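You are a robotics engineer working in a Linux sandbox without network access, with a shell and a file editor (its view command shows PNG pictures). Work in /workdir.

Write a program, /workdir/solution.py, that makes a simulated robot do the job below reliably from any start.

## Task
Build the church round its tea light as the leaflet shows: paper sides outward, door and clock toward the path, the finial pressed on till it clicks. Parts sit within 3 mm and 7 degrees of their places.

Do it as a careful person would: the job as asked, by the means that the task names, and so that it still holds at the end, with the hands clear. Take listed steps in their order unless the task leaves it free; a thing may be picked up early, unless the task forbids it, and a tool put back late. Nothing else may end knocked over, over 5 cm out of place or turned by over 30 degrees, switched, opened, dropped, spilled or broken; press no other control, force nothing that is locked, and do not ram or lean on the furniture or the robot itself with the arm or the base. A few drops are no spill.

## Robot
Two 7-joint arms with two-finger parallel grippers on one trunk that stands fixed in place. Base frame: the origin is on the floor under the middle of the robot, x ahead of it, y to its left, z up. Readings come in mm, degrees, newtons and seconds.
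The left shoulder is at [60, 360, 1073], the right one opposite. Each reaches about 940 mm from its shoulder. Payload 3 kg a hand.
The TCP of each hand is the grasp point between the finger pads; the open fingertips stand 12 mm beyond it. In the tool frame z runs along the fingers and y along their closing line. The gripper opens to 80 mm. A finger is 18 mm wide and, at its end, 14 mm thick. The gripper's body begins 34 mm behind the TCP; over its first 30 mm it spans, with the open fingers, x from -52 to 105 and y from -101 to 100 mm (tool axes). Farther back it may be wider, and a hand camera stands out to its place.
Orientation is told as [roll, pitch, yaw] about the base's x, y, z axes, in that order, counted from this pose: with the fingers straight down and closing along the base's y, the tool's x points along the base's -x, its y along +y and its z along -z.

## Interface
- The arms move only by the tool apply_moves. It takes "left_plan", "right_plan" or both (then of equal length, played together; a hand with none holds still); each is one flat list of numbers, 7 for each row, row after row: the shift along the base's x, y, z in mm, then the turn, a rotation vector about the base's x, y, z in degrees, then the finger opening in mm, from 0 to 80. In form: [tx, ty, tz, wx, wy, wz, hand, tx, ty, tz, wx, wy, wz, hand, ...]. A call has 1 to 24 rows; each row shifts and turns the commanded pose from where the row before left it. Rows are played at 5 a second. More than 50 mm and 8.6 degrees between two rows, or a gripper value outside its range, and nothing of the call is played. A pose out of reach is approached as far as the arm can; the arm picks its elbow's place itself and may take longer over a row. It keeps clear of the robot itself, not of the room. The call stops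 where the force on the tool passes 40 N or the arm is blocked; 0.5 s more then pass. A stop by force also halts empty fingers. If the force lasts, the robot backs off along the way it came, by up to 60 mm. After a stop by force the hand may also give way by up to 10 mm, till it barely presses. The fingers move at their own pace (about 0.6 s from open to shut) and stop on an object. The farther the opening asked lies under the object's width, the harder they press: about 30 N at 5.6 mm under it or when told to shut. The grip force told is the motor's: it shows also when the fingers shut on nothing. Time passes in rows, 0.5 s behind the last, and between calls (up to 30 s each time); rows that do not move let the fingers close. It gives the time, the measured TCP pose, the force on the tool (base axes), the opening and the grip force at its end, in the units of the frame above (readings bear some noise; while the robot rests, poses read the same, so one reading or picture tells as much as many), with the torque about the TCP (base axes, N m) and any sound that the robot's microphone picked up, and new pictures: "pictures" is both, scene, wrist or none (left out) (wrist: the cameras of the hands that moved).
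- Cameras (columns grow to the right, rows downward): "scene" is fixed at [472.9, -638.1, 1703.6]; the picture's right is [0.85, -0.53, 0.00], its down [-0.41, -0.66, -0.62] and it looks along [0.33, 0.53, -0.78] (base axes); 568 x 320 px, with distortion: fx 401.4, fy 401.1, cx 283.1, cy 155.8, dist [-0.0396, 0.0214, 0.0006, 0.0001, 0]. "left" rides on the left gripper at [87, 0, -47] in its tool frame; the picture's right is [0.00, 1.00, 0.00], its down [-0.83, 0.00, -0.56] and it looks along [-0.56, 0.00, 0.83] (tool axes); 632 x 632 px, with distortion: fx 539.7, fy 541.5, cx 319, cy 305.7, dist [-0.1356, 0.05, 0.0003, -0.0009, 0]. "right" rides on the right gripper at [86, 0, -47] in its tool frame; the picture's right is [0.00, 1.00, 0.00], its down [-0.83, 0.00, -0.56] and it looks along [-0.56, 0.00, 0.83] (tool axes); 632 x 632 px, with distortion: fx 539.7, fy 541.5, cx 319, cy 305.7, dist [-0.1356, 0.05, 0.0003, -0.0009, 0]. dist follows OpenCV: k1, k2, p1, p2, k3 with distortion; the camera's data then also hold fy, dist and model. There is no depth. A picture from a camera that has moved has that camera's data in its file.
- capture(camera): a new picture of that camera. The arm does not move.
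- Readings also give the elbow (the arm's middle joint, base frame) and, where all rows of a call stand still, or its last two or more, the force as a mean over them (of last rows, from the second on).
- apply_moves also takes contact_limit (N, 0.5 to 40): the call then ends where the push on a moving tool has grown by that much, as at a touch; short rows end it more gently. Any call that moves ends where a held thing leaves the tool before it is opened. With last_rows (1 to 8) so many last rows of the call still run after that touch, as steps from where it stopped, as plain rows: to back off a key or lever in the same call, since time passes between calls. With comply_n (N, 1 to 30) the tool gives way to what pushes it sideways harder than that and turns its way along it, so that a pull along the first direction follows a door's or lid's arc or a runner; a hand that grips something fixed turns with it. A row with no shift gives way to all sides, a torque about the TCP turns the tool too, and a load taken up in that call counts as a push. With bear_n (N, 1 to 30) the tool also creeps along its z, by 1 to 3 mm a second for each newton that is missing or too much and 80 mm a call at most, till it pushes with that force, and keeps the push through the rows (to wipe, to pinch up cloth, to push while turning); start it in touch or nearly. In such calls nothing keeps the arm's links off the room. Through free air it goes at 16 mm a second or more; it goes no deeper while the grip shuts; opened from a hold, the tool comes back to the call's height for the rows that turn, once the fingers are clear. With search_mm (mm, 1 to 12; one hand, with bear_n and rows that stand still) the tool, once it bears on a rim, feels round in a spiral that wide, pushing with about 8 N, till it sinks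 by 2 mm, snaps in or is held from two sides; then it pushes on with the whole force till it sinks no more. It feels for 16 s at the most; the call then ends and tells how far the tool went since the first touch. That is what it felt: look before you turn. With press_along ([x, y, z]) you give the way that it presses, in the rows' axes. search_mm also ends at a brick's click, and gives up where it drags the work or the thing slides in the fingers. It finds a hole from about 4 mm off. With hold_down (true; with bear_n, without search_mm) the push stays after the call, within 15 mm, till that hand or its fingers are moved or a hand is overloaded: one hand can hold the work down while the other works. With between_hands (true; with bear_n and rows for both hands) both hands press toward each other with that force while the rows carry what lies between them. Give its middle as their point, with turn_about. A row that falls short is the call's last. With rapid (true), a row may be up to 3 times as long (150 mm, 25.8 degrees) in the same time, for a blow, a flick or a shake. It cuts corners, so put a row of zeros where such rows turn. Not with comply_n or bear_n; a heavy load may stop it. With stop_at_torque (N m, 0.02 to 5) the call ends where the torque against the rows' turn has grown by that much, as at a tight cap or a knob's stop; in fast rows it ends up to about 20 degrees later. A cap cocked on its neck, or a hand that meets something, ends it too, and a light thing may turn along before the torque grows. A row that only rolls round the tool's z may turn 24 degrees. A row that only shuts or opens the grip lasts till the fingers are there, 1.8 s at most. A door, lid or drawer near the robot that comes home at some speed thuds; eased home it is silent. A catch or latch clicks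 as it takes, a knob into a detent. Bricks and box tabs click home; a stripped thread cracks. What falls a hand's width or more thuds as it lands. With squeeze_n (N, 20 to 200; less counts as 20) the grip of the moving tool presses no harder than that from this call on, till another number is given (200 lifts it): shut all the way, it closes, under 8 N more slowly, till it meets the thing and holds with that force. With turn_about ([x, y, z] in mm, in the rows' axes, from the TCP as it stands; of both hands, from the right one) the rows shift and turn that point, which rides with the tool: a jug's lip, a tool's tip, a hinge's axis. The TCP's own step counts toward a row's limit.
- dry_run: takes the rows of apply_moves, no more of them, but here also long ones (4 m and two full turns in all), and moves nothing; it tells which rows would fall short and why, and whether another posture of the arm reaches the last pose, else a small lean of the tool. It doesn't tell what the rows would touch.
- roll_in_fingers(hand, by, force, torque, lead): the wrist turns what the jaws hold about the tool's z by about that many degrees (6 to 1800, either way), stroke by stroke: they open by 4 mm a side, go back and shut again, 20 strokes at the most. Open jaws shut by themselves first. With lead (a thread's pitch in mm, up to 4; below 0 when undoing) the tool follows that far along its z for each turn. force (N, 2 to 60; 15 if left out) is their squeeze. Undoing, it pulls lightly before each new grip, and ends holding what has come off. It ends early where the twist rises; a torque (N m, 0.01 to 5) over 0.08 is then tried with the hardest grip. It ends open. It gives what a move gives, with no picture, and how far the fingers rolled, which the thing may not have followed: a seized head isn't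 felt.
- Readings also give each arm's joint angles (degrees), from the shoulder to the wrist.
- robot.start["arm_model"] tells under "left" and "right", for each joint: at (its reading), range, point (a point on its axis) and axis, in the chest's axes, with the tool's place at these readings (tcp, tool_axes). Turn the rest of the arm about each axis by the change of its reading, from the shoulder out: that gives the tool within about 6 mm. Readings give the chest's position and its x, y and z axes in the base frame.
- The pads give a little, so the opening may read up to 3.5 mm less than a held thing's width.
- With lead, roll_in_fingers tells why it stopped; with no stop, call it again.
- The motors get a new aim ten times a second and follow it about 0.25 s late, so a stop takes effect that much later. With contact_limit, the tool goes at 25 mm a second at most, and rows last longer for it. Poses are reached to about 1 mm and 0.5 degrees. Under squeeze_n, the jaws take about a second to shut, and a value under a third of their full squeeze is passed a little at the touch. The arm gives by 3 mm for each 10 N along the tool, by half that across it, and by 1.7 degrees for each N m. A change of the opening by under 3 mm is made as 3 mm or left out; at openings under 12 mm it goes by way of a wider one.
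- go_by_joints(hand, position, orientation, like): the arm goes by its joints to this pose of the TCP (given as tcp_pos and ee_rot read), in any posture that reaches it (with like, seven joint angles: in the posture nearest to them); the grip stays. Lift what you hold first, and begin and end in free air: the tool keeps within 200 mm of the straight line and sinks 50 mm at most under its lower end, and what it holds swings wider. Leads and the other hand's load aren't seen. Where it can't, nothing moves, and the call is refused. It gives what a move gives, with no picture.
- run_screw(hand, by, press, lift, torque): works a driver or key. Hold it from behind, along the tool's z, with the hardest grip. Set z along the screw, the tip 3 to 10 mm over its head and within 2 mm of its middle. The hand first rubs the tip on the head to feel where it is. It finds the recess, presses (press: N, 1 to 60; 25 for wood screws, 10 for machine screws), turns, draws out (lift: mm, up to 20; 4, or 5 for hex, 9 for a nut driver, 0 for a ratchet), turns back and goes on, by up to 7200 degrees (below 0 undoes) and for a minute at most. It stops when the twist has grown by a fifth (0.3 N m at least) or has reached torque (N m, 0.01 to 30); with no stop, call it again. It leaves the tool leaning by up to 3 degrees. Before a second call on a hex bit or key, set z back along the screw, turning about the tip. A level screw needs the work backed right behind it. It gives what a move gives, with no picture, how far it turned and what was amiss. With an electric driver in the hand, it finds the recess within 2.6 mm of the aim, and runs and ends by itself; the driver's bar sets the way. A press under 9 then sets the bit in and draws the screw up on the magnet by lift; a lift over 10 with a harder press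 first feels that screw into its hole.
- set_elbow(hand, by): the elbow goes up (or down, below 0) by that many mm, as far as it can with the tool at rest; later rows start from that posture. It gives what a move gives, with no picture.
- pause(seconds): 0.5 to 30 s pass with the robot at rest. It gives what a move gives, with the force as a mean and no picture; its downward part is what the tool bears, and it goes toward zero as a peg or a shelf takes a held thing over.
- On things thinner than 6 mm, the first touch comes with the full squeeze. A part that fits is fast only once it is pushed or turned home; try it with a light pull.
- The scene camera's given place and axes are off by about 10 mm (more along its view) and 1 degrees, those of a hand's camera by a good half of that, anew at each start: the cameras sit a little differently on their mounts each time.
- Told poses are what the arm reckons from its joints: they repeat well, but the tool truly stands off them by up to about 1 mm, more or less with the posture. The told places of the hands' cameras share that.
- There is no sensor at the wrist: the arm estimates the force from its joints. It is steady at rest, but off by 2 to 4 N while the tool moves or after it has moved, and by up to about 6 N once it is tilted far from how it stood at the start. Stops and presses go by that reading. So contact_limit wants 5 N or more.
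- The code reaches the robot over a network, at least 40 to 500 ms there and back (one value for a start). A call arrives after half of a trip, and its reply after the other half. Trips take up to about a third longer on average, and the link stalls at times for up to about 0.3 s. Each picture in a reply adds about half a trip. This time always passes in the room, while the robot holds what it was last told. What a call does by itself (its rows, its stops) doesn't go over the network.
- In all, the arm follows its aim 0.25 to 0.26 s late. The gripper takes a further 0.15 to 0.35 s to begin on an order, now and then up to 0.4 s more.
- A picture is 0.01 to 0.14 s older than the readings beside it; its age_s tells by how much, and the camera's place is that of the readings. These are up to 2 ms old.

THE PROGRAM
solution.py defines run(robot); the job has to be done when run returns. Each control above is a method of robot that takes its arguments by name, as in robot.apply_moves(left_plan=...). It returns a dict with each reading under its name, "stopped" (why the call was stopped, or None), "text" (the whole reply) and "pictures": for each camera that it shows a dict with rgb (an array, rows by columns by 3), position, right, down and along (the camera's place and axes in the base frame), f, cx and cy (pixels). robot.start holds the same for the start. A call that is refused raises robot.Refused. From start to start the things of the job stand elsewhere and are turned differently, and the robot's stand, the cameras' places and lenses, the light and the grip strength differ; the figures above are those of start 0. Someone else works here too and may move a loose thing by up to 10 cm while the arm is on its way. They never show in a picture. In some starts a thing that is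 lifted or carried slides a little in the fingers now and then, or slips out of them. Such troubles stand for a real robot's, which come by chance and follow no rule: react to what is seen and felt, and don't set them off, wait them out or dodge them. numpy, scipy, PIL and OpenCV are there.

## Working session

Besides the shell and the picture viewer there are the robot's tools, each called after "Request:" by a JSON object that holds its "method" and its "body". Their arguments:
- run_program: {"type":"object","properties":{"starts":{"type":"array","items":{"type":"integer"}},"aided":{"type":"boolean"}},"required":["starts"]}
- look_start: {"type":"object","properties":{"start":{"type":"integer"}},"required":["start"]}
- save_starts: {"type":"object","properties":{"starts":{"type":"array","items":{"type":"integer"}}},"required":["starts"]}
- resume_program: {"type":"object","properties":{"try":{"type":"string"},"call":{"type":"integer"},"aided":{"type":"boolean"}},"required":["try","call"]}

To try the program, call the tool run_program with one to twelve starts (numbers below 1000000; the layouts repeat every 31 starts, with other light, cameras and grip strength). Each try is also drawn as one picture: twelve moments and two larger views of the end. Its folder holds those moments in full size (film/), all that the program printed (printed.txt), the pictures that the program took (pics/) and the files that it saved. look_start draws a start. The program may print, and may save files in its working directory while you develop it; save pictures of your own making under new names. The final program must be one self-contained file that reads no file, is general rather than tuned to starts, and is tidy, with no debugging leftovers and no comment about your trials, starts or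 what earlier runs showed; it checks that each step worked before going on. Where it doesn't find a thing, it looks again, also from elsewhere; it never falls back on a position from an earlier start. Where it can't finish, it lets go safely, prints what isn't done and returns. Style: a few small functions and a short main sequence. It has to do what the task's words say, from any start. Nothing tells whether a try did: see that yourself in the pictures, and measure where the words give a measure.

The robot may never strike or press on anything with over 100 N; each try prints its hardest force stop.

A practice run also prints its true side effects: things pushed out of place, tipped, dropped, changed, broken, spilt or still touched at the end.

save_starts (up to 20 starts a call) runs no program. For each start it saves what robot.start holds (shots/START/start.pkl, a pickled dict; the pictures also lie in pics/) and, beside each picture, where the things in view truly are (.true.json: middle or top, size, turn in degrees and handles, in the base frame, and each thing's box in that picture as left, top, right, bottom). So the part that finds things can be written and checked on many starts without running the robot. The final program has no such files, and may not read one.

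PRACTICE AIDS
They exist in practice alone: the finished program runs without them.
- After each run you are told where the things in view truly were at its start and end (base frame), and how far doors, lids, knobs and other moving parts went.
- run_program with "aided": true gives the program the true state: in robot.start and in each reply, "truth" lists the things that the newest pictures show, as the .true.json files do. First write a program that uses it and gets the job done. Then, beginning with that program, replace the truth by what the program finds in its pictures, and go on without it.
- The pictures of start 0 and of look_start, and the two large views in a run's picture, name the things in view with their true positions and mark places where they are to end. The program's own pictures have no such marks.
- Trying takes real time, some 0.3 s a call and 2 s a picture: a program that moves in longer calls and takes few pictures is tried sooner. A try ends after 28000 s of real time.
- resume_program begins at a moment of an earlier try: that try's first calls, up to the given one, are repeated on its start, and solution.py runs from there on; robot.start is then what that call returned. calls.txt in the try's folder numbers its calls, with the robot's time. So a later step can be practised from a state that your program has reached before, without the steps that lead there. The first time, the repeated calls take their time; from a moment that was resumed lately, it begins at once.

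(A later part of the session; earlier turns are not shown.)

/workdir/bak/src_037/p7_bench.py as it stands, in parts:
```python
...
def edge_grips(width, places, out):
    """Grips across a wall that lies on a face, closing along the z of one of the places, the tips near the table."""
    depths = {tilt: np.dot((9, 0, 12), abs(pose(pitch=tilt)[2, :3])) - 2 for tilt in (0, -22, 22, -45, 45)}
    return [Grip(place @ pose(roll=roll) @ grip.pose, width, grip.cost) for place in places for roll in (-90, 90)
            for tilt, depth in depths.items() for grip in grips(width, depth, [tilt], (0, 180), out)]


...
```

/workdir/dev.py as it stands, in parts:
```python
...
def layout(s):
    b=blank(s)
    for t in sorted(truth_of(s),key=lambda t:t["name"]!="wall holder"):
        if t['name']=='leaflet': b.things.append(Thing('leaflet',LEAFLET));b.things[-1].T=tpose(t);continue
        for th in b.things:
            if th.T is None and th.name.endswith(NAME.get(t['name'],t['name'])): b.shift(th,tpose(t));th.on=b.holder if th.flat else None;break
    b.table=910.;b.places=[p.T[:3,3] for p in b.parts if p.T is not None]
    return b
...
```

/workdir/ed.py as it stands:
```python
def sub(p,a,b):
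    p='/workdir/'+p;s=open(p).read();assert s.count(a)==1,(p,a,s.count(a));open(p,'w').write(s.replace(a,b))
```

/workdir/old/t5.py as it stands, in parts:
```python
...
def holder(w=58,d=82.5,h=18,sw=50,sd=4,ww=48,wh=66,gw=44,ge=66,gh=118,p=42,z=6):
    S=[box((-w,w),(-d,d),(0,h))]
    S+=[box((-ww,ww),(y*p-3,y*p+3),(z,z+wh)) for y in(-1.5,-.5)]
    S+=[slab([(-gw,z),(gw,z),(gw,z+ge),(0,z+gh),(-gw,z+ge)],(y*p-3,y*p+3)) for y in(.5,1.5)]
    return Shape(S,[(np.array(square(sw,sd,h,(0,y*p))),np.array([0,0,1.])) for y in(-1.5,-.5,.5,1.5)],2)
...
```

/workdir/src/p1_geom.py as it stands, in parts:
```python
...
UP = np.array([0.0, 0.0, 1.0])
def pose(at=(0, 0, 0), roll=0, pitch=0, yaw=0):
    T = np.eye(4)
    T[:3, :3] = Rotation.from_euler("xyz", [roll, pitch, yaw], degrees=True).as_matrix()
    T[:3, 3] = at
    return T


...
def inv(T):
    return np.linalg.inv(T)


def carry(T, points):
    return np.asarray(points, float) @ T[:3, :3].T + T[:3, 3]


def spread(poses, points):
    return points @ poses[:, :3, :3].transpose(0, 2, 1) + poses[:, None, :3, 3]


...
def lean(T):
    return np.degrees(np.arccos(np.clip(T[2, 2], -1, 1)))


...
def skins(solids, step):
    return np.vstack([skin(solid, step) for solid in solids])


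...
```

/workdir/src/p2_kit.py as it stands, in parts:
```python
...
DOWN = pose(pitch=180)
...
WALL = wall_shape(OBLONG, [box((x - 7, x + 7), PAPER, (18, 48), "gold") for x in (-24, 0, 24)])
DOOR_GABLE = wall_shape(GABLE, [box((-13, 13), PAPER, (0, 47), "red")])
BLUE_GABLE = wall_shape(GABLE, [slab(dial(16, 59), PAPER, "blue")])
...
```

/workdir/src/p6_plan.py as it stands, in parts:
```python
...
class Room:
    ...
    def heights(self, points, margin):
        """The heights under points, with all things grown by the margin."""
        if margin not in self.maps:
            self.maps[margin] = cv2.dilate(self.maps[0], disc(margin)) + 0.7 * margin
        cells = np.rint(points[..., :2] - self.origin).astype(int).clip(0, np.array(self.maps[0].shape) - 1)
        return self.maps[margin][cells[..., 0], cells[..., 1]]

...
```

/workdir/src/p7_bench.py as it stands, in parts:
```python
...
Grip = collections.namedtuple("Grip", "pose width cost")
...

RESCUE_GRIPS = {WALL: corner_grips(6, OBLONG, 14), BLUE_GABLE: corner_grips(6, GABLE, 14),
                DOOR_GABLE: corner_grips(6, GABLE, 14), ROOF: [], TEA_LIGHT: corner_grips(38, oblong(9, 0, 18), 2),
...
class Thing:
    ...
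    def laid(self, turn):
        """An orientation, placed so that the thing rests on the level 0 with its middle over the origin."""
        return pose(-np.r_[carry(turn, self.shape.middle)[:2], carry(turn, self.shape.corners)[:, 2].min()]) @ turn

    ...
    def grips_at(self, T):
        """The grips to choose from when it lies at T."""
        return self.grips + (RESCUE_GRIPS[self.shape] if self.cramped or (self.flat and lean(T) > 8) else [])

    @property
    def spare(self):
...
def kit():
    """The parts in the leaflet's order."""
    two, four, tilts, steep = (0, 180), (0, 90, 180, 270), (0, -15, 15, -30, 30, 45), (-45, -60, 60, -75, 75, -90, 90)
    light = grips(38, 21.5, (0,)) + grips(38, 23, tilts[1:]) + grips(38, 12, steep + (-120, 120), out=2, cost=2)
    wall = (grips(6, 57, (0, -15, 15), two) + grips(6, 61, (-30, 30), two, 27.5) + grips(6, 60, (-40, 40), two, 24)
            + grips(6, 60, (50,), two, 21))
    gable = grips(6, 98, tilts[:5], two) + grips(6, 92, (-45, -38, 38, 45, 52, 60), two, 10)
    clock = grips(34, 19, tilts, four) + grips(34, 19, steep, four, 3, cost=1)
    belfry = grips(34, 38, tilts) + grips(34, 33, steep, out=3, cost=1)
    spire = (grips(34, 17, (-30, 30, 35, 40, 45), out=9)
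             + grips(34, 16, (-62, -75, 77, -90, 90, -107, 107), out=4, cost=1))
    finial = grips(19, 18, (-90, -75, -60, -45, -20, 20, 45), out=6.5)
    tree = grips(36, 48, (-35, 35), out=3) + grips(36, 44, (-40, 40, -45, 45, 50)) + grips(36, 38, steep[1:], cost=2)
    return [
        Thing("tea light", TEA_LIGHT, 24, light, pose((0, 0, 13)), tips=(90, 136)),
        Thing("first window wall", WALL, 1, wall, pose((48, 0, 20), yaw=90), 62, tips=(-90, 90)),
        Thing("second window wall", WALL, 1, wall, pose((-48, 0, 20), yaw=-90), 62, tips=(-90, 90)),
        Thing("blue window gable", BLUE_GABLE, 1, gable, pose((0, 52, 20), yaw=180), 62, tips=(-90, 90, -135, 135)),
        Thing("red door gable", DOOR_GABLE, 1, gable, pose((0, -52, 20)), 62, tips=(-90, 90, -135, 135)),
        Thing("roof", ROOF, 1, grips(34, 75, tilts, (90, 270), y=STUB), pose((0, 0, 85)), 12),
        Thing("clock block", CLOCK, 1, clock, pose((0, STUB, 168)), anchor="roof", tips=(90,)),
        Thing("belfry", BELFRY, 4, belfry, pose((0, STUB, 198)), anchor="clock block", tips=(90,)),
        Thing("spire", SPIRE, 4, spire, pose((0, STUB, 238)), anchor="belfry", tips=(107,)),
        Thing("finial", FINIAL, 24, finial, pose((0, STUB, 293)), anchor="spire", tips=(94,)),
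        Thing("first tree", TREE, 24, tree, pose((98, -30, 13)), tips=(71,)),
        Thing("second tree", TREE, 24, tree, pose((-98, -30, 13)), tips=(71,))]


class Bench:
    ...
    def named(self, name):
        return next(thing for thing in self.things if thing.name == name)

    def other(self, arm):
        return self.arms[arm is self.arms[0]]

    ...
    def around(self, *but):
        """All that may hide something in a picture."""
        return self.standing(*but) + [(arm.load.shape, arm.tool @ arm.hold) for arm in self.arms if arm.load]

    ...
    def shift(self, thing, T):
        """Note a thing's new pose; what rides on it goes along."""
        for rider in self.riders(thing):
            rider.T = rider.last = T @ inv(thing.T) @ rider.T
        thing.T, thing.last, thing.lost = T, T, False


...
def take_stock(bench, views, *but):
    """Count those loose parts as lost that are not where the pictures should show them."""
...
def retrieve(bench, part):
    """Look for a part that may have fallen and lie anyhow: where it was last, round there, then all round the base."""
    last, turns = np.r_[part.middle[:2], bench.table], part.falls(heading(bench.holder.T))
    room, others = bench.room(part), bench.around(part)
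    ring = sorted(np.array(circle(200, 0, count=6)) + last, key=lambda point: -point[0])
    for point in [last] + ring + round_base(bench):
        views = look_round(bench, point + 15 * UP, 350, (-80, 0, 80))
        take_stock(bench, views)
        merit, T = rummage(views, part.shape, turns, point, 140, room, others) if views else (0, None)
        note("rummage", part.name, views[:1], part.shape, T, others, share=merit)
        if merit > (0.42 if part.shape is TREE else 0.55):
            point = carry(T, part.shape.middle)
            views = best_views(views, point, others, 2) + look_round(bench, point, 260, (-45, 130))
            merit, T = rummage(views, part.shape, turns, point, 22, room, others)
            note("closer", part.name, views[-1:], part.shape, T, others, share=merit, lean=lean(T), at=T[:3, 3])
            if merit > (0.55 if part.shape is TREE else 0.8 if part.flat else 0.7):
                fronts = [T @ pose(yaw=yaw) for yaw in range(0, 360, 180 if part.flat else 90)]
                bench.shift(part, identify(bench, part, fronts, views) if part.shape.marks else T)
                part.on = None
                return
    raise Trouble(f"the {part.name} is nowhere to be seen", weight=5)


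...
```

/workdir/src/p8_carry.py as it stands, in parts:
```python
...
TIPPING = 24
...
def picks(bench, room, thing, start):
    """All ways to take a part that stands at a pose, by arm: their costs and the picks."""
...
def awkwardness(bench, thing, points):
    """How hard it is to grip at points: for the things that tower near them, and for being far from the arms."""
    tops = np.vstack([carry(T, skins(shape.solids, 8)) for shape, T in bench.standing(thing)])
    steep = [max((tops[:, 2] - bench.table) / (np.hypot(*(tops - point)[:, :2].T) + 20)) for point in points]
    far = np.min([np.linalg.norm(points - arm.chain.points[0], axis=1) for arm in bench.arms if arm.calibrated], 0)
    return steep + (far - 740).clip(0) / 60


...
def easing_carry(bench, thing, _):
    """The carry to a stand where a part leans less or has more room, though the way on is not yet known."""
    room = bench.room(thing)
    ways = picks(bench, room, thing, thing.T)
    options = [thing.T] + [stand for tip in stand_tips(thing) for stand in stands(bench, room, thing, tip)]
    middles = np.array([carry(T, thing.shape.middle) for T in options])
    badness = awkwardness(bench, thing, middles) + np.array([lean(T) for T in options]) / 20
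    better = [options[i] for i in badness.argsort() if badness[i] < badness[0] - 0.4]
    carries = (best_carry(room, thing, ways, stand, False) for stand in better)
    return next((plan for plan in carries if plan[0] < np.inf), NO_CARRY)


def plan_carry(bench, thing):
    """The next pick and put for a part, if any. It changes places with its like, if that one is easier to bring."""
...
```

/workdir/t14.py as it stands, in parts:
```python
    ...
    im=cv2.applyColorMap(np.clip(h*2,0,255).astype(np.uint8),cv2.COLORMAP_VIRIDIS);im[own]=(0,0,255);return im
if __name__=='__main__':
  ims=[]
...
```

```bash
cd /workdir && cp -r src bak/src_042 && python3 - <<'E'
from ed import sub
sub('src/p7_bench.py','''RESCUE_GRIPS = {WALL''','''def edge_grips(width, lines):
    """Grips across two edges of a wall that lies on either face, along lines given by a point and a slope."""
    sides = [pose((x, 0, z), pitch=-slope) @ pose(roll=roll) @ pose(yaw=yaw)
             for x, z, slope in lines for roll in (-90, 90) for yaw in (-90, 90)]
    tools = [pose((0, 0, 12 * np.cos(np.radians(tilt)) + 9 * np.sin(np.radians(abs(tilt))) - 2), pitch=tilt) @ DOWN
             for tilt in (0, -20, 20, -35, 35, -50, 50, -62, 62)]
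    return [Grip(side @ tool, width, 1) for side in sides for tool in tools]


EDGE_GRIPS = {WALL: edge_grips(66, [(x, 33, 90) for x in (-30, 0, 30)]),
              BLUE_GABLE: edge_grips(70.4, [(-14.7, 91.2, 22.5), (14.7, 91.2, -22.5)])}
EDGE_GRIPS[DOOR_GABLE] = EDGE_GRIPS[BLUE_GABLE]
RESCUE_GRIPS = {WALL''')
sub('src/p7_bench.py','''        """The grips to choose from when it lies at T."""
''','''        """The grips to choose from when it lies at T."""
        if self.flat and abs(T[2, 1]) > 0.68:
            return EDGE_GRIPS[self.shape]
''')
sub('src/p7_bench.py','''    room, others = bench.room(part), bench.around(part)
    ring =''','''    ring =''')
sub('src/p7_bench.py','''        take_stock(bench, views)
        merit, T = rummage''','''        take_stock(bench, views)
        astray = [other for other in bench.parts if other.lost]
        room, others = bench.room(*astray), bench.around(*astray)
        merit, T = rummage''')
sub('src/p8_carry.py','''    middles = np.array([carry(T, thing.shape.middle) for T in options])
    badness = awkwardness(bench, thing, middles) + np.array([lean(T) for T in options]) / 20
''','''    middles, heads = spread(np.array(options), thing.shape.middle + np.outer((0, 70), UP)).transpose(1, 0, 2)
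    badness = (awkwardness(bench, thing, middles) + awkwardness(bench, thing, heads)) / 2
    badness += np.array([lean(T) for T in options]) / 20
''')
E
sed -n 1,75p src/p1_geom.py
cat > t17.py <<'E'
# Monte Carlo: plates lying flat; follow the plans to the seat
from dev import *
import collections
seed=int(sys.argv[1]);rng=np.random.default_rng(seed)
names=sys.argv[3].split(',') if len(sys.argv)>3 else ['first window wall','second window wall','blue window gable','red door gable']
def case():
    while True:
        s=int(rng.integers(31));b=layout(s)
        if any(p.T is None for p in b.parts) or b.holder.T is None: continue
        p=b.named(names[rng.integers(len(names))])
        for q in b.parts[:b.parts.index(p)]: b.shift(q,b.base.T@q.seat);q.on=b.base;q.done=True
        turn=pose(roll=rng.choice([-90,90])) if p.flat else pose(pitch=rng.choice(p.tips))
        room=b.room(p)
        for _ in range(300):
            u=rng.uniform(0,1);at=p.middle*(1-u)+u*carry(b.base.T,p.seat[:3,3])+np.r_[rng.normal(0,80,2),0]
            loc=carry(inv(b.base.T),at)
            T=pose((at[0],at[1],910),yaw=rng.uniform(0,360))@p.laid(turn)
            pts=carry(T,skins(p.shape.solids,4))
            if loc[1]>-70 and not (room.heights(pts,0)>pts[:,2]+.5).any(): break
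        else: continue
        b.shift(p,T);p.on=None
        return s,b,p
if __name__=='__main__':
    t0=time.time();stat=collections.defaultdict(collections.Counter)
    while time.time()-t0<float(sys.argv[2]):
        s,b,p=case();t=time.time();way=[];T0=p.T;res='loop'
        for step in range(5):
            plans=plan_carry(b,p)
            if not plans:
                res='noplace' if picks(b,b.room(p),p,p.T) else 'nopick';break
            pk,pt=plans;tool=pt.end@pk.grip.pose
            way.append(f"{pk.arm.name[0]}w{pk.grip.width:.0f} {180-lean(pk.start@pk.grip.pose):.0f}>{180-lean(tool):.0f} l{lean(pt.end):.0f}")
            if pt.seated: res='ok';break
            b.shift(p,pt.end if abs(lean(pt.end)-TIPPING)>5 else pose(pt.end[:3,3]*[1,1,0]+[0,0,910]));p.on=b.holder if p.flat else None
        print(s,p.name,round(lean(T0)),carry(inv(b.base.T),carry(T0,p.shape.middle))[:2].round(),way,res,round(time.time()-t),flush=True);stat[p.name][res]+=1
    for k in sorted(stat): print(k,dict(stat[k]))
E
(python3 t17.py 1 150 > my/o1.txt 2>&1 & python3 t17.py 2 150 > my/o2.txt 2>&1; wait); cat my/o1.txt my/o2.txt | cut -c1-150
```

```text
import collections
import contextlib
import functools

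import cv2
import numpy as np
from scipy.ndimage import gaussian_filter1d
from scipy.optimize import least_squares
from scipy.spatial import ConvexHull
from scipy.spatial.transform import Rotation

# ---------------------------------------------------------------- poses (4 x 4, mm)

UP = np.array([0.0, 0.0, 1.0])


def pose(at=(0, 0, 0), roll=0, pitch=0, yaw=0):
    T = np.eye(4)
    T[:3, :3] = Rotation.from_euler("xyz", [roll, pitch, yaw], degrees=True).as_matrix()
    T[:3, 3] = at
    return T


def frame(at, axes):
    """The pose of a point and three axes."""
    T = pose(at)
    T[:3, :3] = Rotation.from_matrix(np.array(axes).T).as_matrix()
    return T


def inv(T):
    return np.linalg.inv(T)


def carry(T, points):
    return np.asarray(points, float) @ T[:3, :3].T + T[:3, 3]


def spread(poses, points):
    return points @ poses[:, :3, :3].transpose(0, 2, 1) + poses[:, None, :3, 3]


def raised(T, height):
    return pose((0, 0, height)) @ T


def backed(tool, distance):
    """A tool pose drawn back as steeply as the pads allow."""
    return pose(distance * unit(UP - tool[2, 1] * tool[:3, 1])) @ tool


def twist(step):
    """The pose of a shift (mm) and a rotation vector (degrees)."""
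    T = pose(step[:3])
    T[:3, :3] = Rotation.from_rotvec(step[3:], degrees=True).as_matrix()
    return T


def untwist(T):
    return np.r_[T[:3, 3], Rotation.from_matrix(T[:3, :3]).as_rotvec(degrees=True)]


def gap(A, B):
    """Distance and angle between two poses."""
    step = untwist(inv(A) @ B)
    return np.linalg.norm(step[:3]), np.linalg.norm(step[3:])


def heading(T):
    return np.degrees(np.arctan2(T[1, 0], T[0, 0]))


def lean(T):
    return np.degrees(np.arccos(np.clip(T[2, 2], -1, 1)))

14 blue window gable 90 [-13. 227.] ['rw70 20>72 l0', 'lw6 0>0 l0'] ok 1
29 second window wall 90 [-151.  134.] [] nopick 1
14 first window wall 90 [  6. 224.] ['lw6 30>30 l0'] ok 0
13 red door gable 90 [  7. 168.] [] nopick 1
10 second window wall 90 [-24. 197.] ['rw66 35>55 l90', 'rw6 60>30 l0', 'lw6 30>30 l0'] ok 2
16 blue window gable 90 [-114.  165.] [] nopick 1
22 second window wall 90 [ 22. 169.] [] nopick 1
10 first window wall 90 [-51. 134.] ['lw6 30>30 l0'] ok 0
18 red door gable 90 [-176.  120.] ['lw70 20>72 l0', 'lw6 0>0 l0'] ok 1
1 first window wall 90 [-319.  174.] ['lw6 30>30 l0'] ok 0
2 red door gable 90 [  5. 173.] [] nopick 1
30 blue window gable 90 [-168.  160.] [] noplace 1
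7 first window wall 90 [ 47. 138.] ['lw6 30>30 l0'] ok 0
21 first window wall 90 [-331.   -1.] ['lw6 30>30 l0'] ok 0
4 blue window gable 90 [ 86. 265.] ['rw70 20>72 l0', 'lw6 0>0 l0'] ok 1
24 second window wall 90 [-147.  136.] [] noplace 1
13 first window wall 90 [-67. 128.] ['lw6 30>30 l0'] ok 0
13 first window wall 90 [-134.  177.] ['lw6 30>30 l0'] ok 0
12 blue window gable 90 [ 88. 260.] [] nopick 1
9 second window wall 90 [-41. 153.] [] noplace 1
29 blue window gable 90 [ 37. 252.] [] nopick 1
25 blue window gable 90 [-272.  166.] [] noplace 1
14 second window wall 90 [-92. 163.] [] noplace 1
17 first window wall 90 [-67. 133.] ['lw6 30>30 l0'] ok 0
21 second window wall 90 [-256.  134.] [] nopick 1
17 first window wall 90 [-331.  -12.] ['lw6 30>30 l0'] ok 0
25 first window wall 90 [  8. 142.] ['lw6 30>30 l0'] ok 0
24 first window wall 90 [-430.  -42.] ['lw6 30>30 l0'] ok 0
11 second window wall 90 [-285.  260.] [] nopick 0
24 second window wall 90 [-32. 163.] [] noplace 1
28 second window wall 90 [-460.   -7.] ['lw66 50>40 l90', 'lw6 60>30 l0'] ok 1
24 first window wall 90 [-30. 162.] ['lw6 30>30 l0'] ok 0
27 blue window gable 90 [-44. 319.] [] nopick 0
22 first window wall 90 [-122.  150.] ['lw6 30>30 l0'] ok 0
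30 red door gable 90 [ -3. 238.] [] nopick 1
14 red door gable 90 [-121.  145.] [] noplace 1
21 second window wall 90 [-193.  143.] [] nopick 1
3 red door gable 90 [-48. 184.] [] nopick 1
27 second window wall 90 [-327.   76.] [] nopick 1
24 second window wall 90 [-134.  151.] [] noplace 1
11 red door gable 90 [-106.  147.] [] noplace 1
22 blue window gable 90 [-233.  236.] [] nopick 0
8 blue window gable 90 [ 74. 162.] [] noplace 1
17 first window wall 90 [-113.  173.] ['lw6 30>30 l0'] ok 0
13 blue window gable 90 [-135.  193.] [] noplace 1
1 first window wall 90 [ 46. 138.] ['lw6 30>30 l0'] ok 0
10 blue window gable 90 [ 51. 233.] ['rw70 35>58 l0', 'lw6 0>0 l0'] ok 0
27 red door gable 90 [-326.  227.] [] nopick 0
3 blue window gable 90 [-339.  -11.] [] noplace 1
16 red door gable 90 [-16. 210.] [] nopick 1
17 first window wall 90 [-92. 141.] ['lw6 30>30 l0'] ok 0
25 first window wall 90 [-56. 178.] ['lw6 30>30 l0'] ok 0
9 first window wall 90 [-29. 141.] ['lw6 30>30 l0'] ok 0
27 red door gable 90 [-329.  113.] [] noplace 1
2 first window wall 90 [-79. 147.] ['lw6 30>30 l0'] ok 0
18 blue window gable 90 [-160.  130.] ['lw70 0>90 l0', 'rw6 0>0 l0'] ok 1
14 red door gable 90 [-325.  -28.] ['lw70 0>90 l0'] ok 0
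8 first window wall 90 [-187.  -61.] ['lw6 30>30 l0'] ok 0
2 second window wall 90 [ 91. 232.] [] noplace 1
16 second window wall 90 [-254.  137.] [] nopick 0
28 blue window gable 90 [-125.  189.] ['lw70 50>45 l0', 'rw6 0>0 l0'] ok 1
22 red door gable 90 [-130.  131.] ['lw70 0>90 l0'] ok 0
0 first window wall 90 [-156.  121.] ['lw6 30>30 l0'] ok 0
1 second window wall 90 [  0. 196.] ['rw66 20>70 l90', 'lw6 60>30 l0'] ok 0
12 first window wall 90 [-189.  174.] ['lw6 30>30 l0'] ok 0
4 red door gable 90 [ -2. 160.] [] nopick 0
17 first window wall 90 [-49. 165.] ['lw6 30>30 l0'] ok 0
5 first window wall 90 [-116.  123.] ['lw6 30>30 l0'] ok 0
4 first window wall 90 [-330.  -46.] ['lw6 30>30 l0'] ok 0
22 second window wall 90 [-131.  120.] [] nopick 1
24 red door gable 90 [-350.   86.] [] nopick 1
12 blue window gable 90 [  6. 172.] [] nopick 1
21 red door gable 90 [ 36. 163.] [] nopick 1
11 blue window gable 90 [-80. 134.] [] nopick 0
18 second window wall 90 [ 40. 137.] ['lw66 20>70 l90', 'rw6 45>45 l0', 'rw6 30>30 l0'] ok 2
7 red door gable 90 [-142.  116.] ['lw70 0>90 l0'] ok 0
21 blue window gable 90 [-94. 169.] [] nopick 0
12 second window wall 90 [-196.  182.] [] nopick 1
14 first window wall 90 [ -1. 144.] ['lw6 30>30 l0'] ok 0
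4 second window wall 90 [-102.  148.] [] nopick 1
9 first window wall 90 [-162.  155.] ['lw6 30>30 l0'] ok 0
17 blue window gable 90 [-188.  208.] [] nopick 1
29 blue window gable 90 [-110.  215.] [] noplace 1
13 first window wall 90 [-42. 141.] ['lw6 30>30 l0'] ok 0
27 first window wall 90 [ 11. 168.] ['lw6 30>30 l0'] ok 0
21 red door gable 90 [-152.  193.] ['lw70 50>45 l0', 'lw6 15>15 l0'] ok 1
25 blue window gable 90 [-227.  170.] [] noplace 1
1 first window wall 90 [-321.   95.] ['lw6 30>30 l0'] ok 0
7 first window wall 90 [-12. 163.] ['lw6 30>30 l0'] ok 0
27 first window wall 90 [ 45. 115.] ['lw6 30>30 l0'] ok 0
16 red door gable 90 [117. 149.] [] nopick 1
28 second window wall 90 [ 13. 142.] [] nopick 1
28 red door gable 90 [ -9. 155.] [] nopick 1
30 blue window gable 90 [ -4. 144.] [] noplace 1
16 blue window gable 90 [-177.  197.] [] nopick 1
10 red door gable 90 [-122.  197.] [] noplace 1
11 blue window gable 90 [-106.  132.] [] nopick 1
30 second window wall 90 [-65. 157.] [] nopick 1
2 second window wall 90 [-387.   35.] ['lw66 50>40 l90', 'lw6 60>30 l0'] ok 1
16 red door gable 90 [-168.  206.] [] nopick 1
30 blue window gable 90 [ 25. 129.] [] nopick 1
29 blue window gable 90 [  7. 156.] [] noplace 1
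25 first window wall 90 [-35. 146.] ['lw6 30>30 l0'] ok 0
0 first window wall 90 [-58. 116.] ['lw6 30>30 l0'] ok 0
7 blue window gable 90 [-68. 195.] [] noplace 1
9 first window wall 90 [-186.   85.] ['lw6 30>30 l0'] ok 0
13 blue window gable 90 [-94. 196.] [] nopick 1
2 blue window gable 90 [-137.  226.] [] nopick 0
14 first window wall 90 [ 28. 161.] ['lw6 30>30 l0'] ok 0
22 blue window gable 90 [-20. 165.] [] nopick 1
22 second window wall 90 [-326.  -50.] [] noplace 1
13 red door gable 90 [-327.   88.] [] nopick 1
17 red door gable 90 [ 30. 195.] [] nopick 1
2 first window wall 90 [-402.  -60.] ['lw6 30>30 l0'] ok 0
16 blue window gable 90 [-76. 130.] [] nopick 1
5 first window wall 90 [ 87. 121.] ['lw6 30>30 l0'] ok 0
17 red door gable 90 [-36. 181.] [] nopick 1
25 second window wall 90 [-53. 189.] [] nopick 1
30 blue window gable 90 [-95. 132.] ['lw70 35>58 l0', 'lw6 0>0 l0'] ok 1
14 red door gable 90 [-320.   -4.] ['lw70 20>72 l0', 'rw6 0>0 l0'] ok 1
11 first window wall 90 [-380.  -28.] ['lw6 30>30 l0'] ok 0
9 blue window gable 90 [-213.   96.] [] nopick 1
28 first window wall 90 [-66. 133.] ['lw6 30>30 l0'] ok 0
11 first window wall 90 [ -1. 135.] ['lw6 30>30 l0'] ok 0
29 red door gable 90 [-91. 124.] [] nopick 1
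27 second window wall 90 [-46. 163.] [] noplace 1
21 blue window gable 90 [-201.  170.] ['lw70 20>72 l0', 'rw6 15>15 l0'] ok 1
13 first window wall 90 [ 21. 186.] ['lw6 30>30 l0'] ok 0
30 red door gable 90 [-157.  159.] [] noplace 1
29 second window wall 90 [-132.  194.] [] noplace 1
24 second window wall 90 [-188.  136.] ['rw66 35>55 l90', 'lw6 75>15 l0'] ok 1
10 first window wall 90 [-81. 138.] ['lw6 30>30 l0'] ok 0
14 red door gable 90 [-125.  153.] [] noplace 1
5 second window wall 90 [-65. 283.] [] nopick 1
0 second window wall 90 [-193.  147.] [] noplace 1
18 first window wall 90 [ 87. 127.] ['lw6 30>30 l0'] ok 0
0 red door gable 90 [-149.  138.] [] noplace 1
8 first window wall 90 [-36. 186.] ['lw6 30>30 l0'] ok 0
7 first window wall 90 [-205.  200.] ['lw6 30>30 l0'] ok 0
2 first window wall 90 [ -4. 136.] ['lw6 30>30 l0'] ok 0
30 second window wall 90 [-228.  149.] [] noplace 1
18 first window wall 90 [-48. 237.] ['lw6 30>30 l0'] ok 0
22 first window wall 90 [186. -42.] ['lw6 30>30 l0'] ok 0
13 blue window gable 90 [  3. 302.] [] nopick 1
12 red door gable 90 [-121.  151.] [] noplace 1
17 blue window gable 90 [-138.  216.] [] nopick 1
11 red door gable 90 [-27. 233.] [] nopick 1
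14 first window wall 90 [-47. 154.] ['lw6 30>30 l0'] ok 0
4 red door gable 90 [-317.  -42.] [] noplace 1
4 red door gable 90 [ 60. 204.] ['rw70 35>58 l0', 'lw6 0>0 l0'] ok 1
25 second window wall 90 [-16. 128.] [] nopick 1
16 red door gable 90 [-79. 152.] [] nopick 0
7 first window wall 90 [-78. 155.] ['lw6 30>30 l0'] ok 0
21 red door gable 90 [-164.  155.] ['rw70 35>58 l0', 'lw6 15>15 l0'] ok 1
16 first window wall 90 [-330.  -34.] ['lw6 30>30 l0'] ok 0
27 first window wall 90 [-374.   -4.] ['lw6 30>30 l0'] ok 0
21 red door gable 90 [-64. 158.] [] nopick 1
22 first window wall 90 [-74. 144.] ['lw6 30>30 l0'] ok 0
8 red door gable 90 [-375.   31.] ['lw70 50>45 l0', 'lw6 15>15 l0'] ok 1
3 red door gable 90 [-362.   38.] ['lw70 35>58 l0', 'lw6 15>15 l0'] ok 1
27 second window wall 90 [-60. 202.] [] noplace 1
3 first window wall 90 [ 25. 133.] ['lw6 30>30 l0'] ok 0
25 red door gable 90 [ 30. 173.] [] noplace 1
7 blue window gable 90 [-124.  165.] [] noplace 1
24 red door gable 90 [-120.  166.] ['lw70 50>45 l0', 'lw6 0>0 l0'] ok 1
4 first window wall 90 [ -2. 158.] ['lw6 30>30 l0'] ok 0
11 second window wall 90 [-424.  -67.] ['lw66 50>40 l90', 'lw6 60>30 l0'] ok 1
22 blue window gable 90 [-154.  145.] [] noplace 1
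0 red door gable 90 [-248.  245.] [] nopick 1
27 red door gable 90 [-176.  158.] [] noplace 1
4 second window wall 90 [-303.  -68.] [] noplace 1
9 blue window gable 90 [-32. 146.] [] nopick 1
28 second window wall 90 [-42. 152.] [] noplace 1
28 second window wall 90 [-114.  135.] [] noplace 1
25 red door gable 90 [-222.  204.] ['lw70 50>45 l0', 'lw6 0>0 l0'] ok 1
30 red door gable 90 [-211.  186.] ['lw70 0>90 l0'] ok 0
29 second window wall 90 [-140.  191.] [] noplace 1
28 first window wall 90 [ -7. 154.] ['lw6 30>30 l0'] ok 0
16 blue window gable 90 [-84. 160.] [] noplace 1
16 first window wall 90 [-37. 149.] ['lw6 30>30 l0'] ok 0
4 first window wall 90 [-124.  177.] ['lw6 30>30 l0'] ok 0
0 blue window gable 90 [-24. 160.] [] noplace 1
1 first window wall 90 [-365.  -38.] ['lw6 30>30 l0'] ok 0
18 red door gable 90 [-120.  173.] ['lw70 20>72 l0', 'rw6 0>0 l0'] ok 1
11 red door gable 90 [-468.  -64.] ['lw70 35>58 l0', 'lw6 0>0 l0'] ok 1
29 red door gable 90 [-34. 170.] [] nopick 1
16 first window wall 90 [ 58. 132.] ['lw6 30>30 l0'] ok 0
18 second window wall 90 [-180.  184.] ['lw66 0>90 l90', 'lw6 45>45 l0', 'rw6 30>30 l0'] ok 2
12 blue window gable 90 [ -7. 144.] ['rw70 0>90 l0', 'lw6 0>0 l0'] ok 1
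30 second window wall 90 [-70. 143.] [] noplace 1
10 second window wall 90 [-113.  128.] [] noplace 1
1 blue window gable 90 [-226.  206.] ['lw70 50>45 l0', 'lw6 0>0 l0'] ok 1
17 first window wall 90 [-315.  143.] ['lw6 30>30 l0'] ok 0
5 first window wall 90 [-316.  -37.] ['lw6 30>30 l0'] ok 0
28 red door gable 90 [-43. 189.] [] noplace 1
28 second window wall 90 [-295.  231.] [] nopick 1
10 second window wall 90 [-114.  144.] [] noplace 1
0 blue window gable 90 [-118.  124.] [] nopick 1
25 blue window gable 90 [-195.  165.] [] noplace 1
21 red door gable 90 [-227.  131.] [] nopick 1
29 blue window gable 90 [-195.  172.] [] noplace 1
28 first window wall 90 [-12. 135.] ['lw6 30>30 l0'] ok 0
30 first window wall 90 [-170.  166.] ['lw6 30>30 l0'] ok 0
17 red door gable 90 [-307.  185.] [] nopick 1
12 first window wall 90 [-53. 146.] ['lw6 30>30 l0'] ok 0
16 red door gable 90 [-248.  159.] [] nopick 1
3 blue window gable 90 [-106.  251.] [] nopick 1
13 first window wall 90 [ 15. 177.] ['lw6 30>30 l0'] ok 0
24 second window wall 90 [-146.  144.] ['rw66 20>70 l90', 'lw6 23>67 l0', 'lw6 30>30 l0'] ok 2
9 second window wall 90 [-189.  104.] [] nopick 1
11 red door gable 90 [-140.  176.] [] noplace 1
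12 second window wall 90 [-94. 149.] [] noplace 1
29 second window wall 90 [-69. 141.] [] noplace 1
16 red door gable 90 [-322.   -1.] ['lw70 35>58 l0', 'lw6 15>15 l0'] ok 1
8 second window wall 90 [-361.  -40.] [] noplace 1
17 red door gable 90 [-210.  198.] [] noplace 1
28 first window wall 90 [-53. 130.] ['lw6 30>30 l0'] ok 0
10 blue window gable 90 [-41. 153.] [] nopick 1
29 first window wall 90 [-51. 142.] ['lw6 30>30 l0'] ok 0
28 first window wall 90 [-42. 220.] ['lw6 30>30 l0'] ok 0
5 red door gable 90 [-241.  215.] [] nopick 0
28 red door gable 90 [-79. 162.] [] noplace 1
10 red door gable 90 [-321.  217.] [] noplace 1
12 red door gable 90 [-175.  217.] [] noplace 1
11 second window wall 90 [-192.  157.] [] nopick 1
16 second window wall 90 [-138.  219.] [] nopick 1
3 first window wall 90 [-71. 192.] ['lw6 30>30 l0'] ok 0
2 blue window gable 90 [  2. 224.] ['rw70 35>58 l0', 'lw6 0>0 l0'] ok 0
3 blue window gable 90 [  8. 165.] [] noplace 1
24 second window wall 90 [-416.  -15.] ['lw66 50>40 l90', 'lw6 60>30 l0'] ok 1
18 first window wall 90 [ 24. 133.] ['lw6 30>30 l0'] ok 0
29 red door gable 90 [-135.  256.] [] nopick 1
2 second window wall 90 [-315.   32.] [] nopick 1
11 red door gable 90 [-11. 196.] [] nopick 1
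21 blue window gable 90 [-152.  159.] [] nopick 1
24 blue window gable 90 [-227.  149.] [] nopick 1
12 blue window gable 90 [-80. 174.] [] noplace 1
13 second window wall 90 [-26. 201.] [] noplace 1
22 first window wall 90 [-75. 245.] ['lw6 30>30 l0'] ok 0
12 first window wall 90 [-76. 150.] ['lw6 30>30 l0'] ok 0
22 blue window gable 90 [-72. 142.] [] noplace 1
5 blue window gable 90 [-154.  151.] ['lw70 35>58 l0', 'lw6 30>30 l0'] ok 1
0 red door gable 90 [-226.  180.] [] noplace 1
14 first window wall 90 [-30. 136.] ['lw6 30>30 l0'] ok 0
29 blue window gable 90 [-216.  171.] [] noplace 1
2 red door gable 90 [ 28. 145.] [] nopick 1
1 first window wall 90 [-347.   10.] ['lw6 30>30 l0'] ok 0
18 blue window gable 90 [ 72. 123.] [] nopick 1
17 first window wall 90 [-174.  185.] ['lw6 30>30 l0'] ok 0
21 second window wall 90 [-63. 179.] [] nopick 1
0 red door gable 90 [-346.  272.] ['lw70 35>58 l0', 'lw6 0>0 l0'] ok 1
1 red door gable 90 [-35. 184.] [] nopick 1
blue window gable {'ok': 11, 'nopick': 26, 'noplace': 20}
first window wall {'ok': 77}
red door gable {'nopick': 29, 'ok': 17, 'noplace': 18}
second window wall {'nopick': 21, 'ok': 10, 'noplace': 23}
25 second window wall 90 [-181.  158.] [] nopick 1
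9 red door gable 90 [-419.  -11.] ['lw70 35>58 l0', 'lw6 0>0 l0'] ok 1
3 red door gable 90 [-54. 198.] [] nopick 1
30 second window wall 90 [ 13. 248.] [] nopick 1
12 first window wall 90 [ 15. 146.] ['lw6 30>30 l0'] ok 0
17 first window wall 90 [-27. 169.] ['lw6 30>30 l0'] ok 0
10 first window wall 90 [-210.  -66.] ['lw6 30>30 l0'] ok 0
22 second window wall 90 [-79. 135.] ['rw66 20>70 l90', 'lw6 60>30 l0'] ok 1
22 blue window gable 90 [ -9. 282.] [] nopick 0
7 first window wall 90 [-97. 137.] ['lw6 30>30 l0'] ok 0
21 second window wall 90 [-349.  -47.] ['rw66 35>55 l90', 'rw6 60>30 l0'] ok 1
5 first window wall 90 [-101.  145.] ['lw6 30>30 l0'] ok 0
2 first window wall 90 [  6. 120.] ['lw6 30>30 l0'] ok 0
24 red door gable 90 [-149.  177.] [] noplace 1
28 blue window gable 90 [-54. 136.] [] nopick 1
27 second window wall 90 [-379.   45.] [] noplace 1
13 second window wall 90 [-143.  182.] [] noplace 1
1 first window wall 90 [-192.  158.] ['lw6 30>30 l0'] ok 0
1 red door gable 90 [ 81. 145.] ['rw70 20>72 l0', 'lw6 0>0 l0'] ok 1
22 first window wall 90 [-355.  -48.] ['lw6 30>30 l0'] ok 0
25 red door gable 90 [-41. 172.] [] nopick 1
30 blue window gable 90 [ 78. 162.] [] noplace 1
28 second window wall 90 [-136.  137.] [] noplace 1
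3 red door gable 90 [-121.  204.] [] nopick 1
13 second window wall 90 [-326.  144.] [] nopick 1
5 red door gable 90 [ 37. 169.] [] noplace 1
24 red door gable 90 [-349.   85.] [] nopick 1
3 second window wall 90 [-386.    9.] [] noplace 1
3 second window wall 90 [-96. 223.] [] nopick 1
3 second window wall 90 [-28. 137.] ['rw66 0>90 l90', 'lw6 60>30 l0'] ok 1
3 red door gable 90 [-273.  132.] [] nopick 1
10 red door gable 90 [-22. 167.] [] nopick 1
9 blue window gable 90 [-173.  171.] [] nopick 0
4 blue window gable 90 [ -3. 183.] [] nopick 1
7 blue window gable 90 [-47. 182.] [] noplace 1
18 second window wall 90 [-153.   92.] [] nopick 1
10 blue window gable 90 [-261.  305.] [] nopick 1
18 red door gable 90 [-165.   93.] ['lw70 20>72 l0', 'rw6 0>0 l0'] ok 1
9 red door gable 90 [ 90. 187.] [] noplace 1
18 first window wall 90 [  9. 143.] ['lw6 30>30 l0'] ok 0
0 second window wall 90 [-93. 139.] [] nopick 1
27 red door gable 90 [ -3. 207.] ['rw70 20>72 l0', 'lw6 0>0 l0'] ok 1
18 blue window gable 90 [-374.  -37.] ['lw70 0>90 l0', 'rw6 0>0 l0'] ok 1
16 second window wall 90 [-326.  -47.] ['rw66 20>70 l90', 'lw6 60>30 l0'] ok 1
22 red door gable 90 [-187.  135.] [] nopick 0
4 blue window gable 90 [  2. 134.] [] nopick 0
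17 red door gable 90 [-311.  143.] ['lw70 0>90 l0'] ok 0
10 red door gable 90 [-149.  155.] [] nopick 1
3 first window wall 90 [-435.  -21.] ['lw6 30>30 l0'] ok 0
12 second window wall 90 [-136.  176.] [] noplace 1
3 blue window gable 90 [-14. 245.] ['rw70 35>58 l0', 'lw6 0>0 l0'] ok 0
16 red door gable 90 [ 47. 132.] [] nopick 1
28 red door gable 90 [-73. 168.] [] noplace 1
9 blue window gable 90 [ 55. 159.] [] nopick 1
7 first window wall 90 [ 38. 137.] ['lw6 30>30 l0'] ok 0
8 second window wall 90 [-68. 176.] [] nopick 1
5 first window wall 90 [ 37. 158.] ['lw6 30>30 l0'] ok 0
8 first window wall 90 [ 13. 149.] ['lw6 30>30 l0'] ok 0
27 red door gable 90 [-338.   90.] [] noplace 1
17 first window wall 90 [-20. 122.] ['lw6 30>30 l0'] ok 0
12 second window wall 90 [-131.  208.] ['lw66 50>40 l90', 'lw6 60>30 l0'] ok 0
4 second window wall 90 [-388.  -69.] [] noplace 1
2 blue window gable 90 [-178.  284.] [] nopick 0
29 first window wall 90 [-382.   85.] ['lw6 30>30 l0'] ok 0
16 blue window gable 90 [-34. 144.] [] nopick 0
10 second window wall 90 [-69. 166.] [] noplace 1
18 first window wall 90 [ 63. 167.] ['lw6 30>30 l0'] ok 0
4 second window wall 90 [-142.  187.] [] nopick 0
1 first window wall 90 [-127.  130.] ['lw6 30>30 l0'] ok 0
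17 red door gable 90 [-113.  195.] ['lw70 50>45 l0', 'lw6 0>0 l0'] ok 0
27 second window wall 90 [-350.   -0.] [] noplace 1
8 second window wall 90 [-383.   76.] [] noplace 1
17 second window wall 90 [ 34. 162.] [] noplace 1
17 first window wall 90 [-83. 139.] ['lw6 30>30 l0'] ok 0
10 blue window gable 90 [-133.  154.] [] nopick 1
9 second window wall 90 [-181.  100.] [] noplace 1
22 second window wall 90 [-175.  224.] [] nopick 1
24 red door gable 90 [-104.  151.] [] noplace 1
21 first window wall 90 [-333.  -65.] ['lw6 30>30 l0'] ok 0
14 first window wall 90 [-14. 114.] ['lw6 30>30 l0'] ok 0
1 blue window gable 90 [-17. 167.] [] noplace 1
8 second window wall 90 [-342.  191.] [] nopick 1
29 first window wall 90 [-124.  136.] ['lw6 30>30 l0'] ok 0
10 blue window gable 90 [-272.  239.] [] noplace 1
5 red door gable 90 [-132.  202.] [] noplace 1
22 second window wall 90 [-125.  211.] [] noplace 1
13 second window wall 90 [-325.  -61.] [] noplace 1
8 red door gable 90 [-373.   75.] ['lw70 0>90 l0'] ok 0
16 red door gable 90 [-83. 158.] [] nopick 1
8 second window wall 90 [-76. 198.] [] nopick 1
30 blue window gable 90 [-89. 126.] [] nopick 1
16 second window wall 90 [-31. 208.] [] nopick 1
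11 first window wall 90 [-352.   76.] ['lw6 30>30 l0'] ok 0
22 second window wall 90 [-138.  170.] [] noplace 1
27 red door gable 90 [ 11. 126.] [] nopick 1
5 red door gable 90 [-50. 175.] [] nopick 1
25 red door gable 90 [ 41. 189.] [] nopick 1
25 second window wall 90 [-180.  187.] ['lw66 50>40 l90', 'lw6 60>30 l0', 'lw6 30>30 l0'] ok 2
24 first window wall 90 [ 40. 133.] ['lw6 30>30 l0'] ok 0
29 second window wall 90 [-125.  243.] [] noplace 1
5 second window wall 90 [-407.   64.] ['lw66 50>40 l90', 'lw6 60>30 l0'] ok 1
18 blue window gable 90 [-87. 127.] [] nopick 1
30 red door gable 90 [-144.  161.] ['rw70 20>72 l0', 'lw6 15>15 l0'] ok 1
1 first window wall 90 [-307.  195.] ['lw6 30>30 l0'] ok 0
22 second window wall 90 [-410.   93.] ['lw66 50>40 l90', 'lw6 60>30 l0'] ok 1
16 first window wall 90 [ 75. 145.] ['lw6 30>30 l0'] ok 0
1 second window wall 90 [-357.  -45.] [] noplace 1
13 second window wall 90 [ 79. 148.] ['rw66 0>90 l90', 'lw6 60>30 l0'] ok 1
8 blue window gable 90 [-39. 177.] [] nopick 1
25 blue window gable 90 [113. 209.] [] noplace 1
1 first window wall 90 [-74. 144.] ['lw6 30>30 l0'] ok 0
14 red door gable 90 [-320.   37.] [] nopick 1
5 blue window gable 90 [ -7. 175.] [] noplace 1
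3 second window wall 90 [-351.   28.] ['lw66 50>40 l90', 'lw6 75>15 l0'] ok 1
16 second window wall 90 [-344.    6.] ['lw66 50>40 l90', 'lw6 60>30 l0'] ok 1
13 first window wall 90 [-104.  156.] ['lw6 30>30 l0'] ok 0
29 red door gable 90 [-149.  153.] [] noplace 1
17 second window wall 90 [-332.  -32.] [] noplace 1
0 first window wall 90 [-104.  152.] ['lw6 30>30 l0'] ok 0
27 first window wall 90 [ 10. 219.] ['lw6 30>30 l0'] ok 0
1 blue window gable 90 [-227.  143.] [] nopick 1
18 first window wall 90 [-118.  121.] ['lw6 30>30 l0'] ok 0
14 first window wall 90 [-63. 132.] ['lw6 30>30 l0'] ok 0
18 blue window gable 90 [-50. 174.] [] noplace 1
5 blue window gable 90 [-233.  138.] [] nopick 1
28 blue window gable 90 [-84. 272.] [] nopick 1
16 first window wall 90 [ 35. 160.] ['lw6 30>30 l0'] ok 0
10 blue window gable 90 [-352.  228.] [] noplace 1
17 red door gable 90 [ 52. 156.] [] nopick 1
21 blue window gable 90 [-177.  184.] [] nopick 1
2 second window wall 90 [-372.   23.] ['lw66 50>40 l90', 'lw6 60>30 l0'] ok 1
21 second window wall 90 [-178.  192.] [] nopick 0
16 blue window gable 90 [-193.  225.] [] nopick 0
29 red door gable 90 [-77. 169.] [] noplace 1
18 second window wall 90 [-132.  107.] [] noplace 1
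18 second window wall 90 [-129.  154.] ['lw66 20>70 l90', 'lw6 45>45 l0', 'rw6 30>30 l0'] ok 2
29 second window wall 90 [-32. 197.] ['rw66 20>70 l90', 'lw6 60>30 l0', 'rw6 30>30 l0'] ok 2
10 red door gable 90 [-106.  190.] ['lw70 35>58 l0', 'lw6 0>0 l0'] ok 1
10 blue window gable 90 [-140.  136.] [] nopick 1
24 second window wall 90 [-455.  -53.] ['lw66 50>40 l90', 'lw6 75>15 l0'] ok 1
9 second window wall 90 [-88. 146.] [] nopick 1
10 blue window gable 90 [ 43. 177.] [] noplace 1
24 blue window gable 90 [-45. 157.] [] noplace 1
27 red door gable 90 [-184.  140.] [] nopick 1
4 first window wall 90 [185. -59.] ['lw6 30>30 l0'] ok 0
7 second window wall 90 [-217.  227.] [] nopick 1
11 second window wall 90 [-92. 207.] [] noplace 1
14 red door gable 90 [-110.  175.] ['lw70 35>58 l0', 'lw6 15>15 l0'] ok 0
27 second window wall 90 [-330.    3.] [] noplace 1
30 red door gable 90 [-167.  158.] ['lw70 0>90 l0'] ok 0
4 first window wall 90 [ 57. 144.] ['lw6 30>30 l0'] ok 0
18 red door gable 90 [-206.  234.] ['lw70 20>72 l0', 'lw6 30>30 l0'] ok 0
29 red door gable 90 [-32. 131.] [] noplace 1
9 second window wall 90 [-167.  135.] [] nopick 1
30 first window wall 90 [ 51. 130.] ['lw6 30>30 l0'] ok 0
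16 blue window gable 90 [ -3. 130.] [] nopick 0
16 second window wall 90 [-28. 144.] [] nopick 0
12 blue window gable 90 [ -4. 183.] [] noplace 1
25 red door gable 90 [-246.  164.] ['lw70 35>58 l0', 'lw6 0>0 l0'] ok 1
29 red door gable 90 [-64. 137.] [] nopick 1
22 first window wall 90 [-161.  126.] ['lw6 30>30 l0'] ok 0
4 blue window gable 90 [-119.  217.] [] noplace 1
3 red door gable 90 [-69. 192.] [] nopick 1
8 second window wall 90 [ 20. 149.] [] nopick 1
9 blue window gable 90 [-191.  177.] [] nopick 0
21 red door gable 90 [-80. 155.] [] nopick 1
27 red door gable 90 [-102.  215.] [] noplace 1
14 blue window gable 90 [-198.  149.] [] noplace 1
5 second window wall 90 [-59. 136.] [] nopick 1
11 blue window gable 90 [-181.  154.] [] nopick 0
30 blue window gable 90 [ 34. 157.] [] nopick 1
3 blue window gable 90 [-34. 167.] [] nopick 1
28 first window wall 90 [ 57. 136.] ['lw6 30>30 l0'] ok 0
9 first window wall 90 [ 65. 129.] ['lw6 30>30 l0'] ok 0
29 second window wall 90 [-371.  -35.] [] noplace 1
21 blue window gable 90 [-201.  191.] [] noplace 1
17 red door gable 90 [-72. 143.] [] nopick 1
30 blue window gable 90 [-42. 150.] [] nopick 1
11 second window wall 90 [-122.  219.] [] noplace 1
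25 red door gable 90 [-59. 147.] [] noplace 1
10 red door gable 90 [-105.  154.] ['lw70 0>90 l0', 'lw6 30>30 l0'] ok 1
29 second window wall 90 [-28. 177.] ['rw66 20>70 l90', 'lw6 60>30 l0', 'rw6 30>30 l0'] ok 2
0 second window wall 90 [-232.  142.] [] nopick 1
1 first window wall 90 [-83. 140.] ['lw6 30>30 l0'] ok 0
5 red door gable 90 [-156.  165.] ['lw70 0>90 l0'] ok 0
8 first window wall 90 [-129.  171.] ['lw6 30>30 l0'] ok 0
4 first window wall 90 [-31. 151.] ['lw6 30>30 l0'] ok 0
25 blue window gable 90 [  9. 230.] ['rw70 20>72 l0', 'lw6 0>0 l0'] ok 1
25 first window wall 90 [-45. 179.] ['lw6 30>30 l0'] ok 0
29 blue window gable 90 [-33. 184.] [] noplace 1
30 first window wall 90 [ -6. 198.] ['lw6 30>30 l0'] ok 0
30 second window wall 90 [-114.  129.] [] noplace 1
1 blue window gable 90 [-76. 130.] [] nopick 1
4 second window wall 90 [ 25. 150.] ['rw66 0>90 l90', 'lw6 60>30 l0'] ok 1
3 first window wall 90 [-57. 164.] ['lw6 30>30 l0'] ok 0
11 first window wall 90 [-99. 160.] ['lw6 30>30 l0'] ok 0
3 blue window gable 90 [-309.  162.] [] noplace 1
12 first window wall 90 [-25. 140.] ['lw6 30>30 l0'] ok 0
28 second window wall 90 [-129.  171.] [] noplace 1
14 blue window gable 90 [-25. 222.] [] nopick 1
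11 first window wall 90 [ 58. 190.] ['lw6 30>30 l0'] ok 0
0 blue window gable 90 [ 52. 181.] [] nopick 1
18 first window wall 90 [-380.  -63.] ['lw6 30>30 l0'] ok 0
18 second window wall 90 [-27. 144.] ['lw66 20>70 l90', 'lw6 45>45 l0', 'rw6 30>30 l0'] ok 2
9 red door gable 90 [-196.  144.] [] nopick 1
4 second window wall 90 [-333.  -59.] [] noplace 1
13 red door gable 90 [-83. 176.] [] nopick 1
5 first window wall 90 [-39. 137.] ['lw6 30>30 l0'] ok 0
14 red door gable 90 [-356.    8.] ['lw70 35>58 l0', 'lw6 15>15 l0'] ok 1
30 second window wall 90 [ 13. 213.] ['rw66 20>70 l90', 'lw6 60>60 l90', 'lw6 75>15 l0'] ok 2
3 red door gable 90 [-340.   74.] ['lw70 0>90 l0'] ok 0
12 red door gable 90 [-338.   75.] [] nopick 1
12 red door gable 90 [-50. 213.] ['rw70 35>58 l0', 'lw6 15>15 l0'] ok 1
9 blue window gable 90 [-175.  124.] [] nopick 1
5 red door gable 90 [-147.  149.] ['lw70 0>90 l0'] ok 0
25 blue window gable 90 [  5. 175.] [] noplace 1
24 blue window gable 90 [-260.  186.] [] nopick 1
21 blue window gable 90 [-224.  150.] [] nopick 1
8 blue window gable 90 [-132.  227.] [] nopick 1
0 blue window gable 90 [-137.  115.] [] noplace 1
13 blue window gable 90 [-189.  283.] [] nopick 1
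9 second window wall 90 [-140.  153.] [] noplace 1
5 red door gable 90 [-210.  210.] [] noplace 1
14 first window wall 90 [-355.  -51.] ['lw6 30>30 l0'] ok 0
25 red door gable 90 [-219.  184.] [] nopick 1
17 blue window gable 90 [-107.  138.] [] nopick 1
4 red door gable 90 [-315.   95.] [] noplace 1
9 first window wall 90 [-21. 174.] ['lw6 30>30 l0'] ok 0
12 red door gable 90 [-235.  234.] [] noplace 1
7 first window wall 90 [-121.  196.] ['lw6 30>30 l0'] ok 0
9 blue window gable 90 [-178.  184.] [] nopick 1
8 first window wall 90 [-127.  153.] ['lw6 30>30 l0'] ok 0
10 blue window gable 90 [-22. 167.] [] nopick 1
13 first window wall 90 [ 52. 117.] ['lw6 30>30 l0'] ok 0
5 second window wall 90 [-118.  130.] [] noplace 1
21 first window wall 90 [ 46. 244.] ['lw6 30>30 l0'] ok 0
27 blue window gable 90 [-143.  249.] [] nopick 1
28 second window wall 90 [-360.  -16.] [] noplace 1
12 red door gable 90 [-335.   67.] [] nopick 1
9 second window wall 90 [-191.  104.] [] nopick 1
blue window gable {'nopick': 37, 'noplace': 18, 'ok': 3}
first window wall {'ok': 55}
red door gable {'ok': 19, 'nopick': 25, 'noplace': 15}
second window wall {'nopick': 21, 'ok': 19, 'noplace': 28}
```

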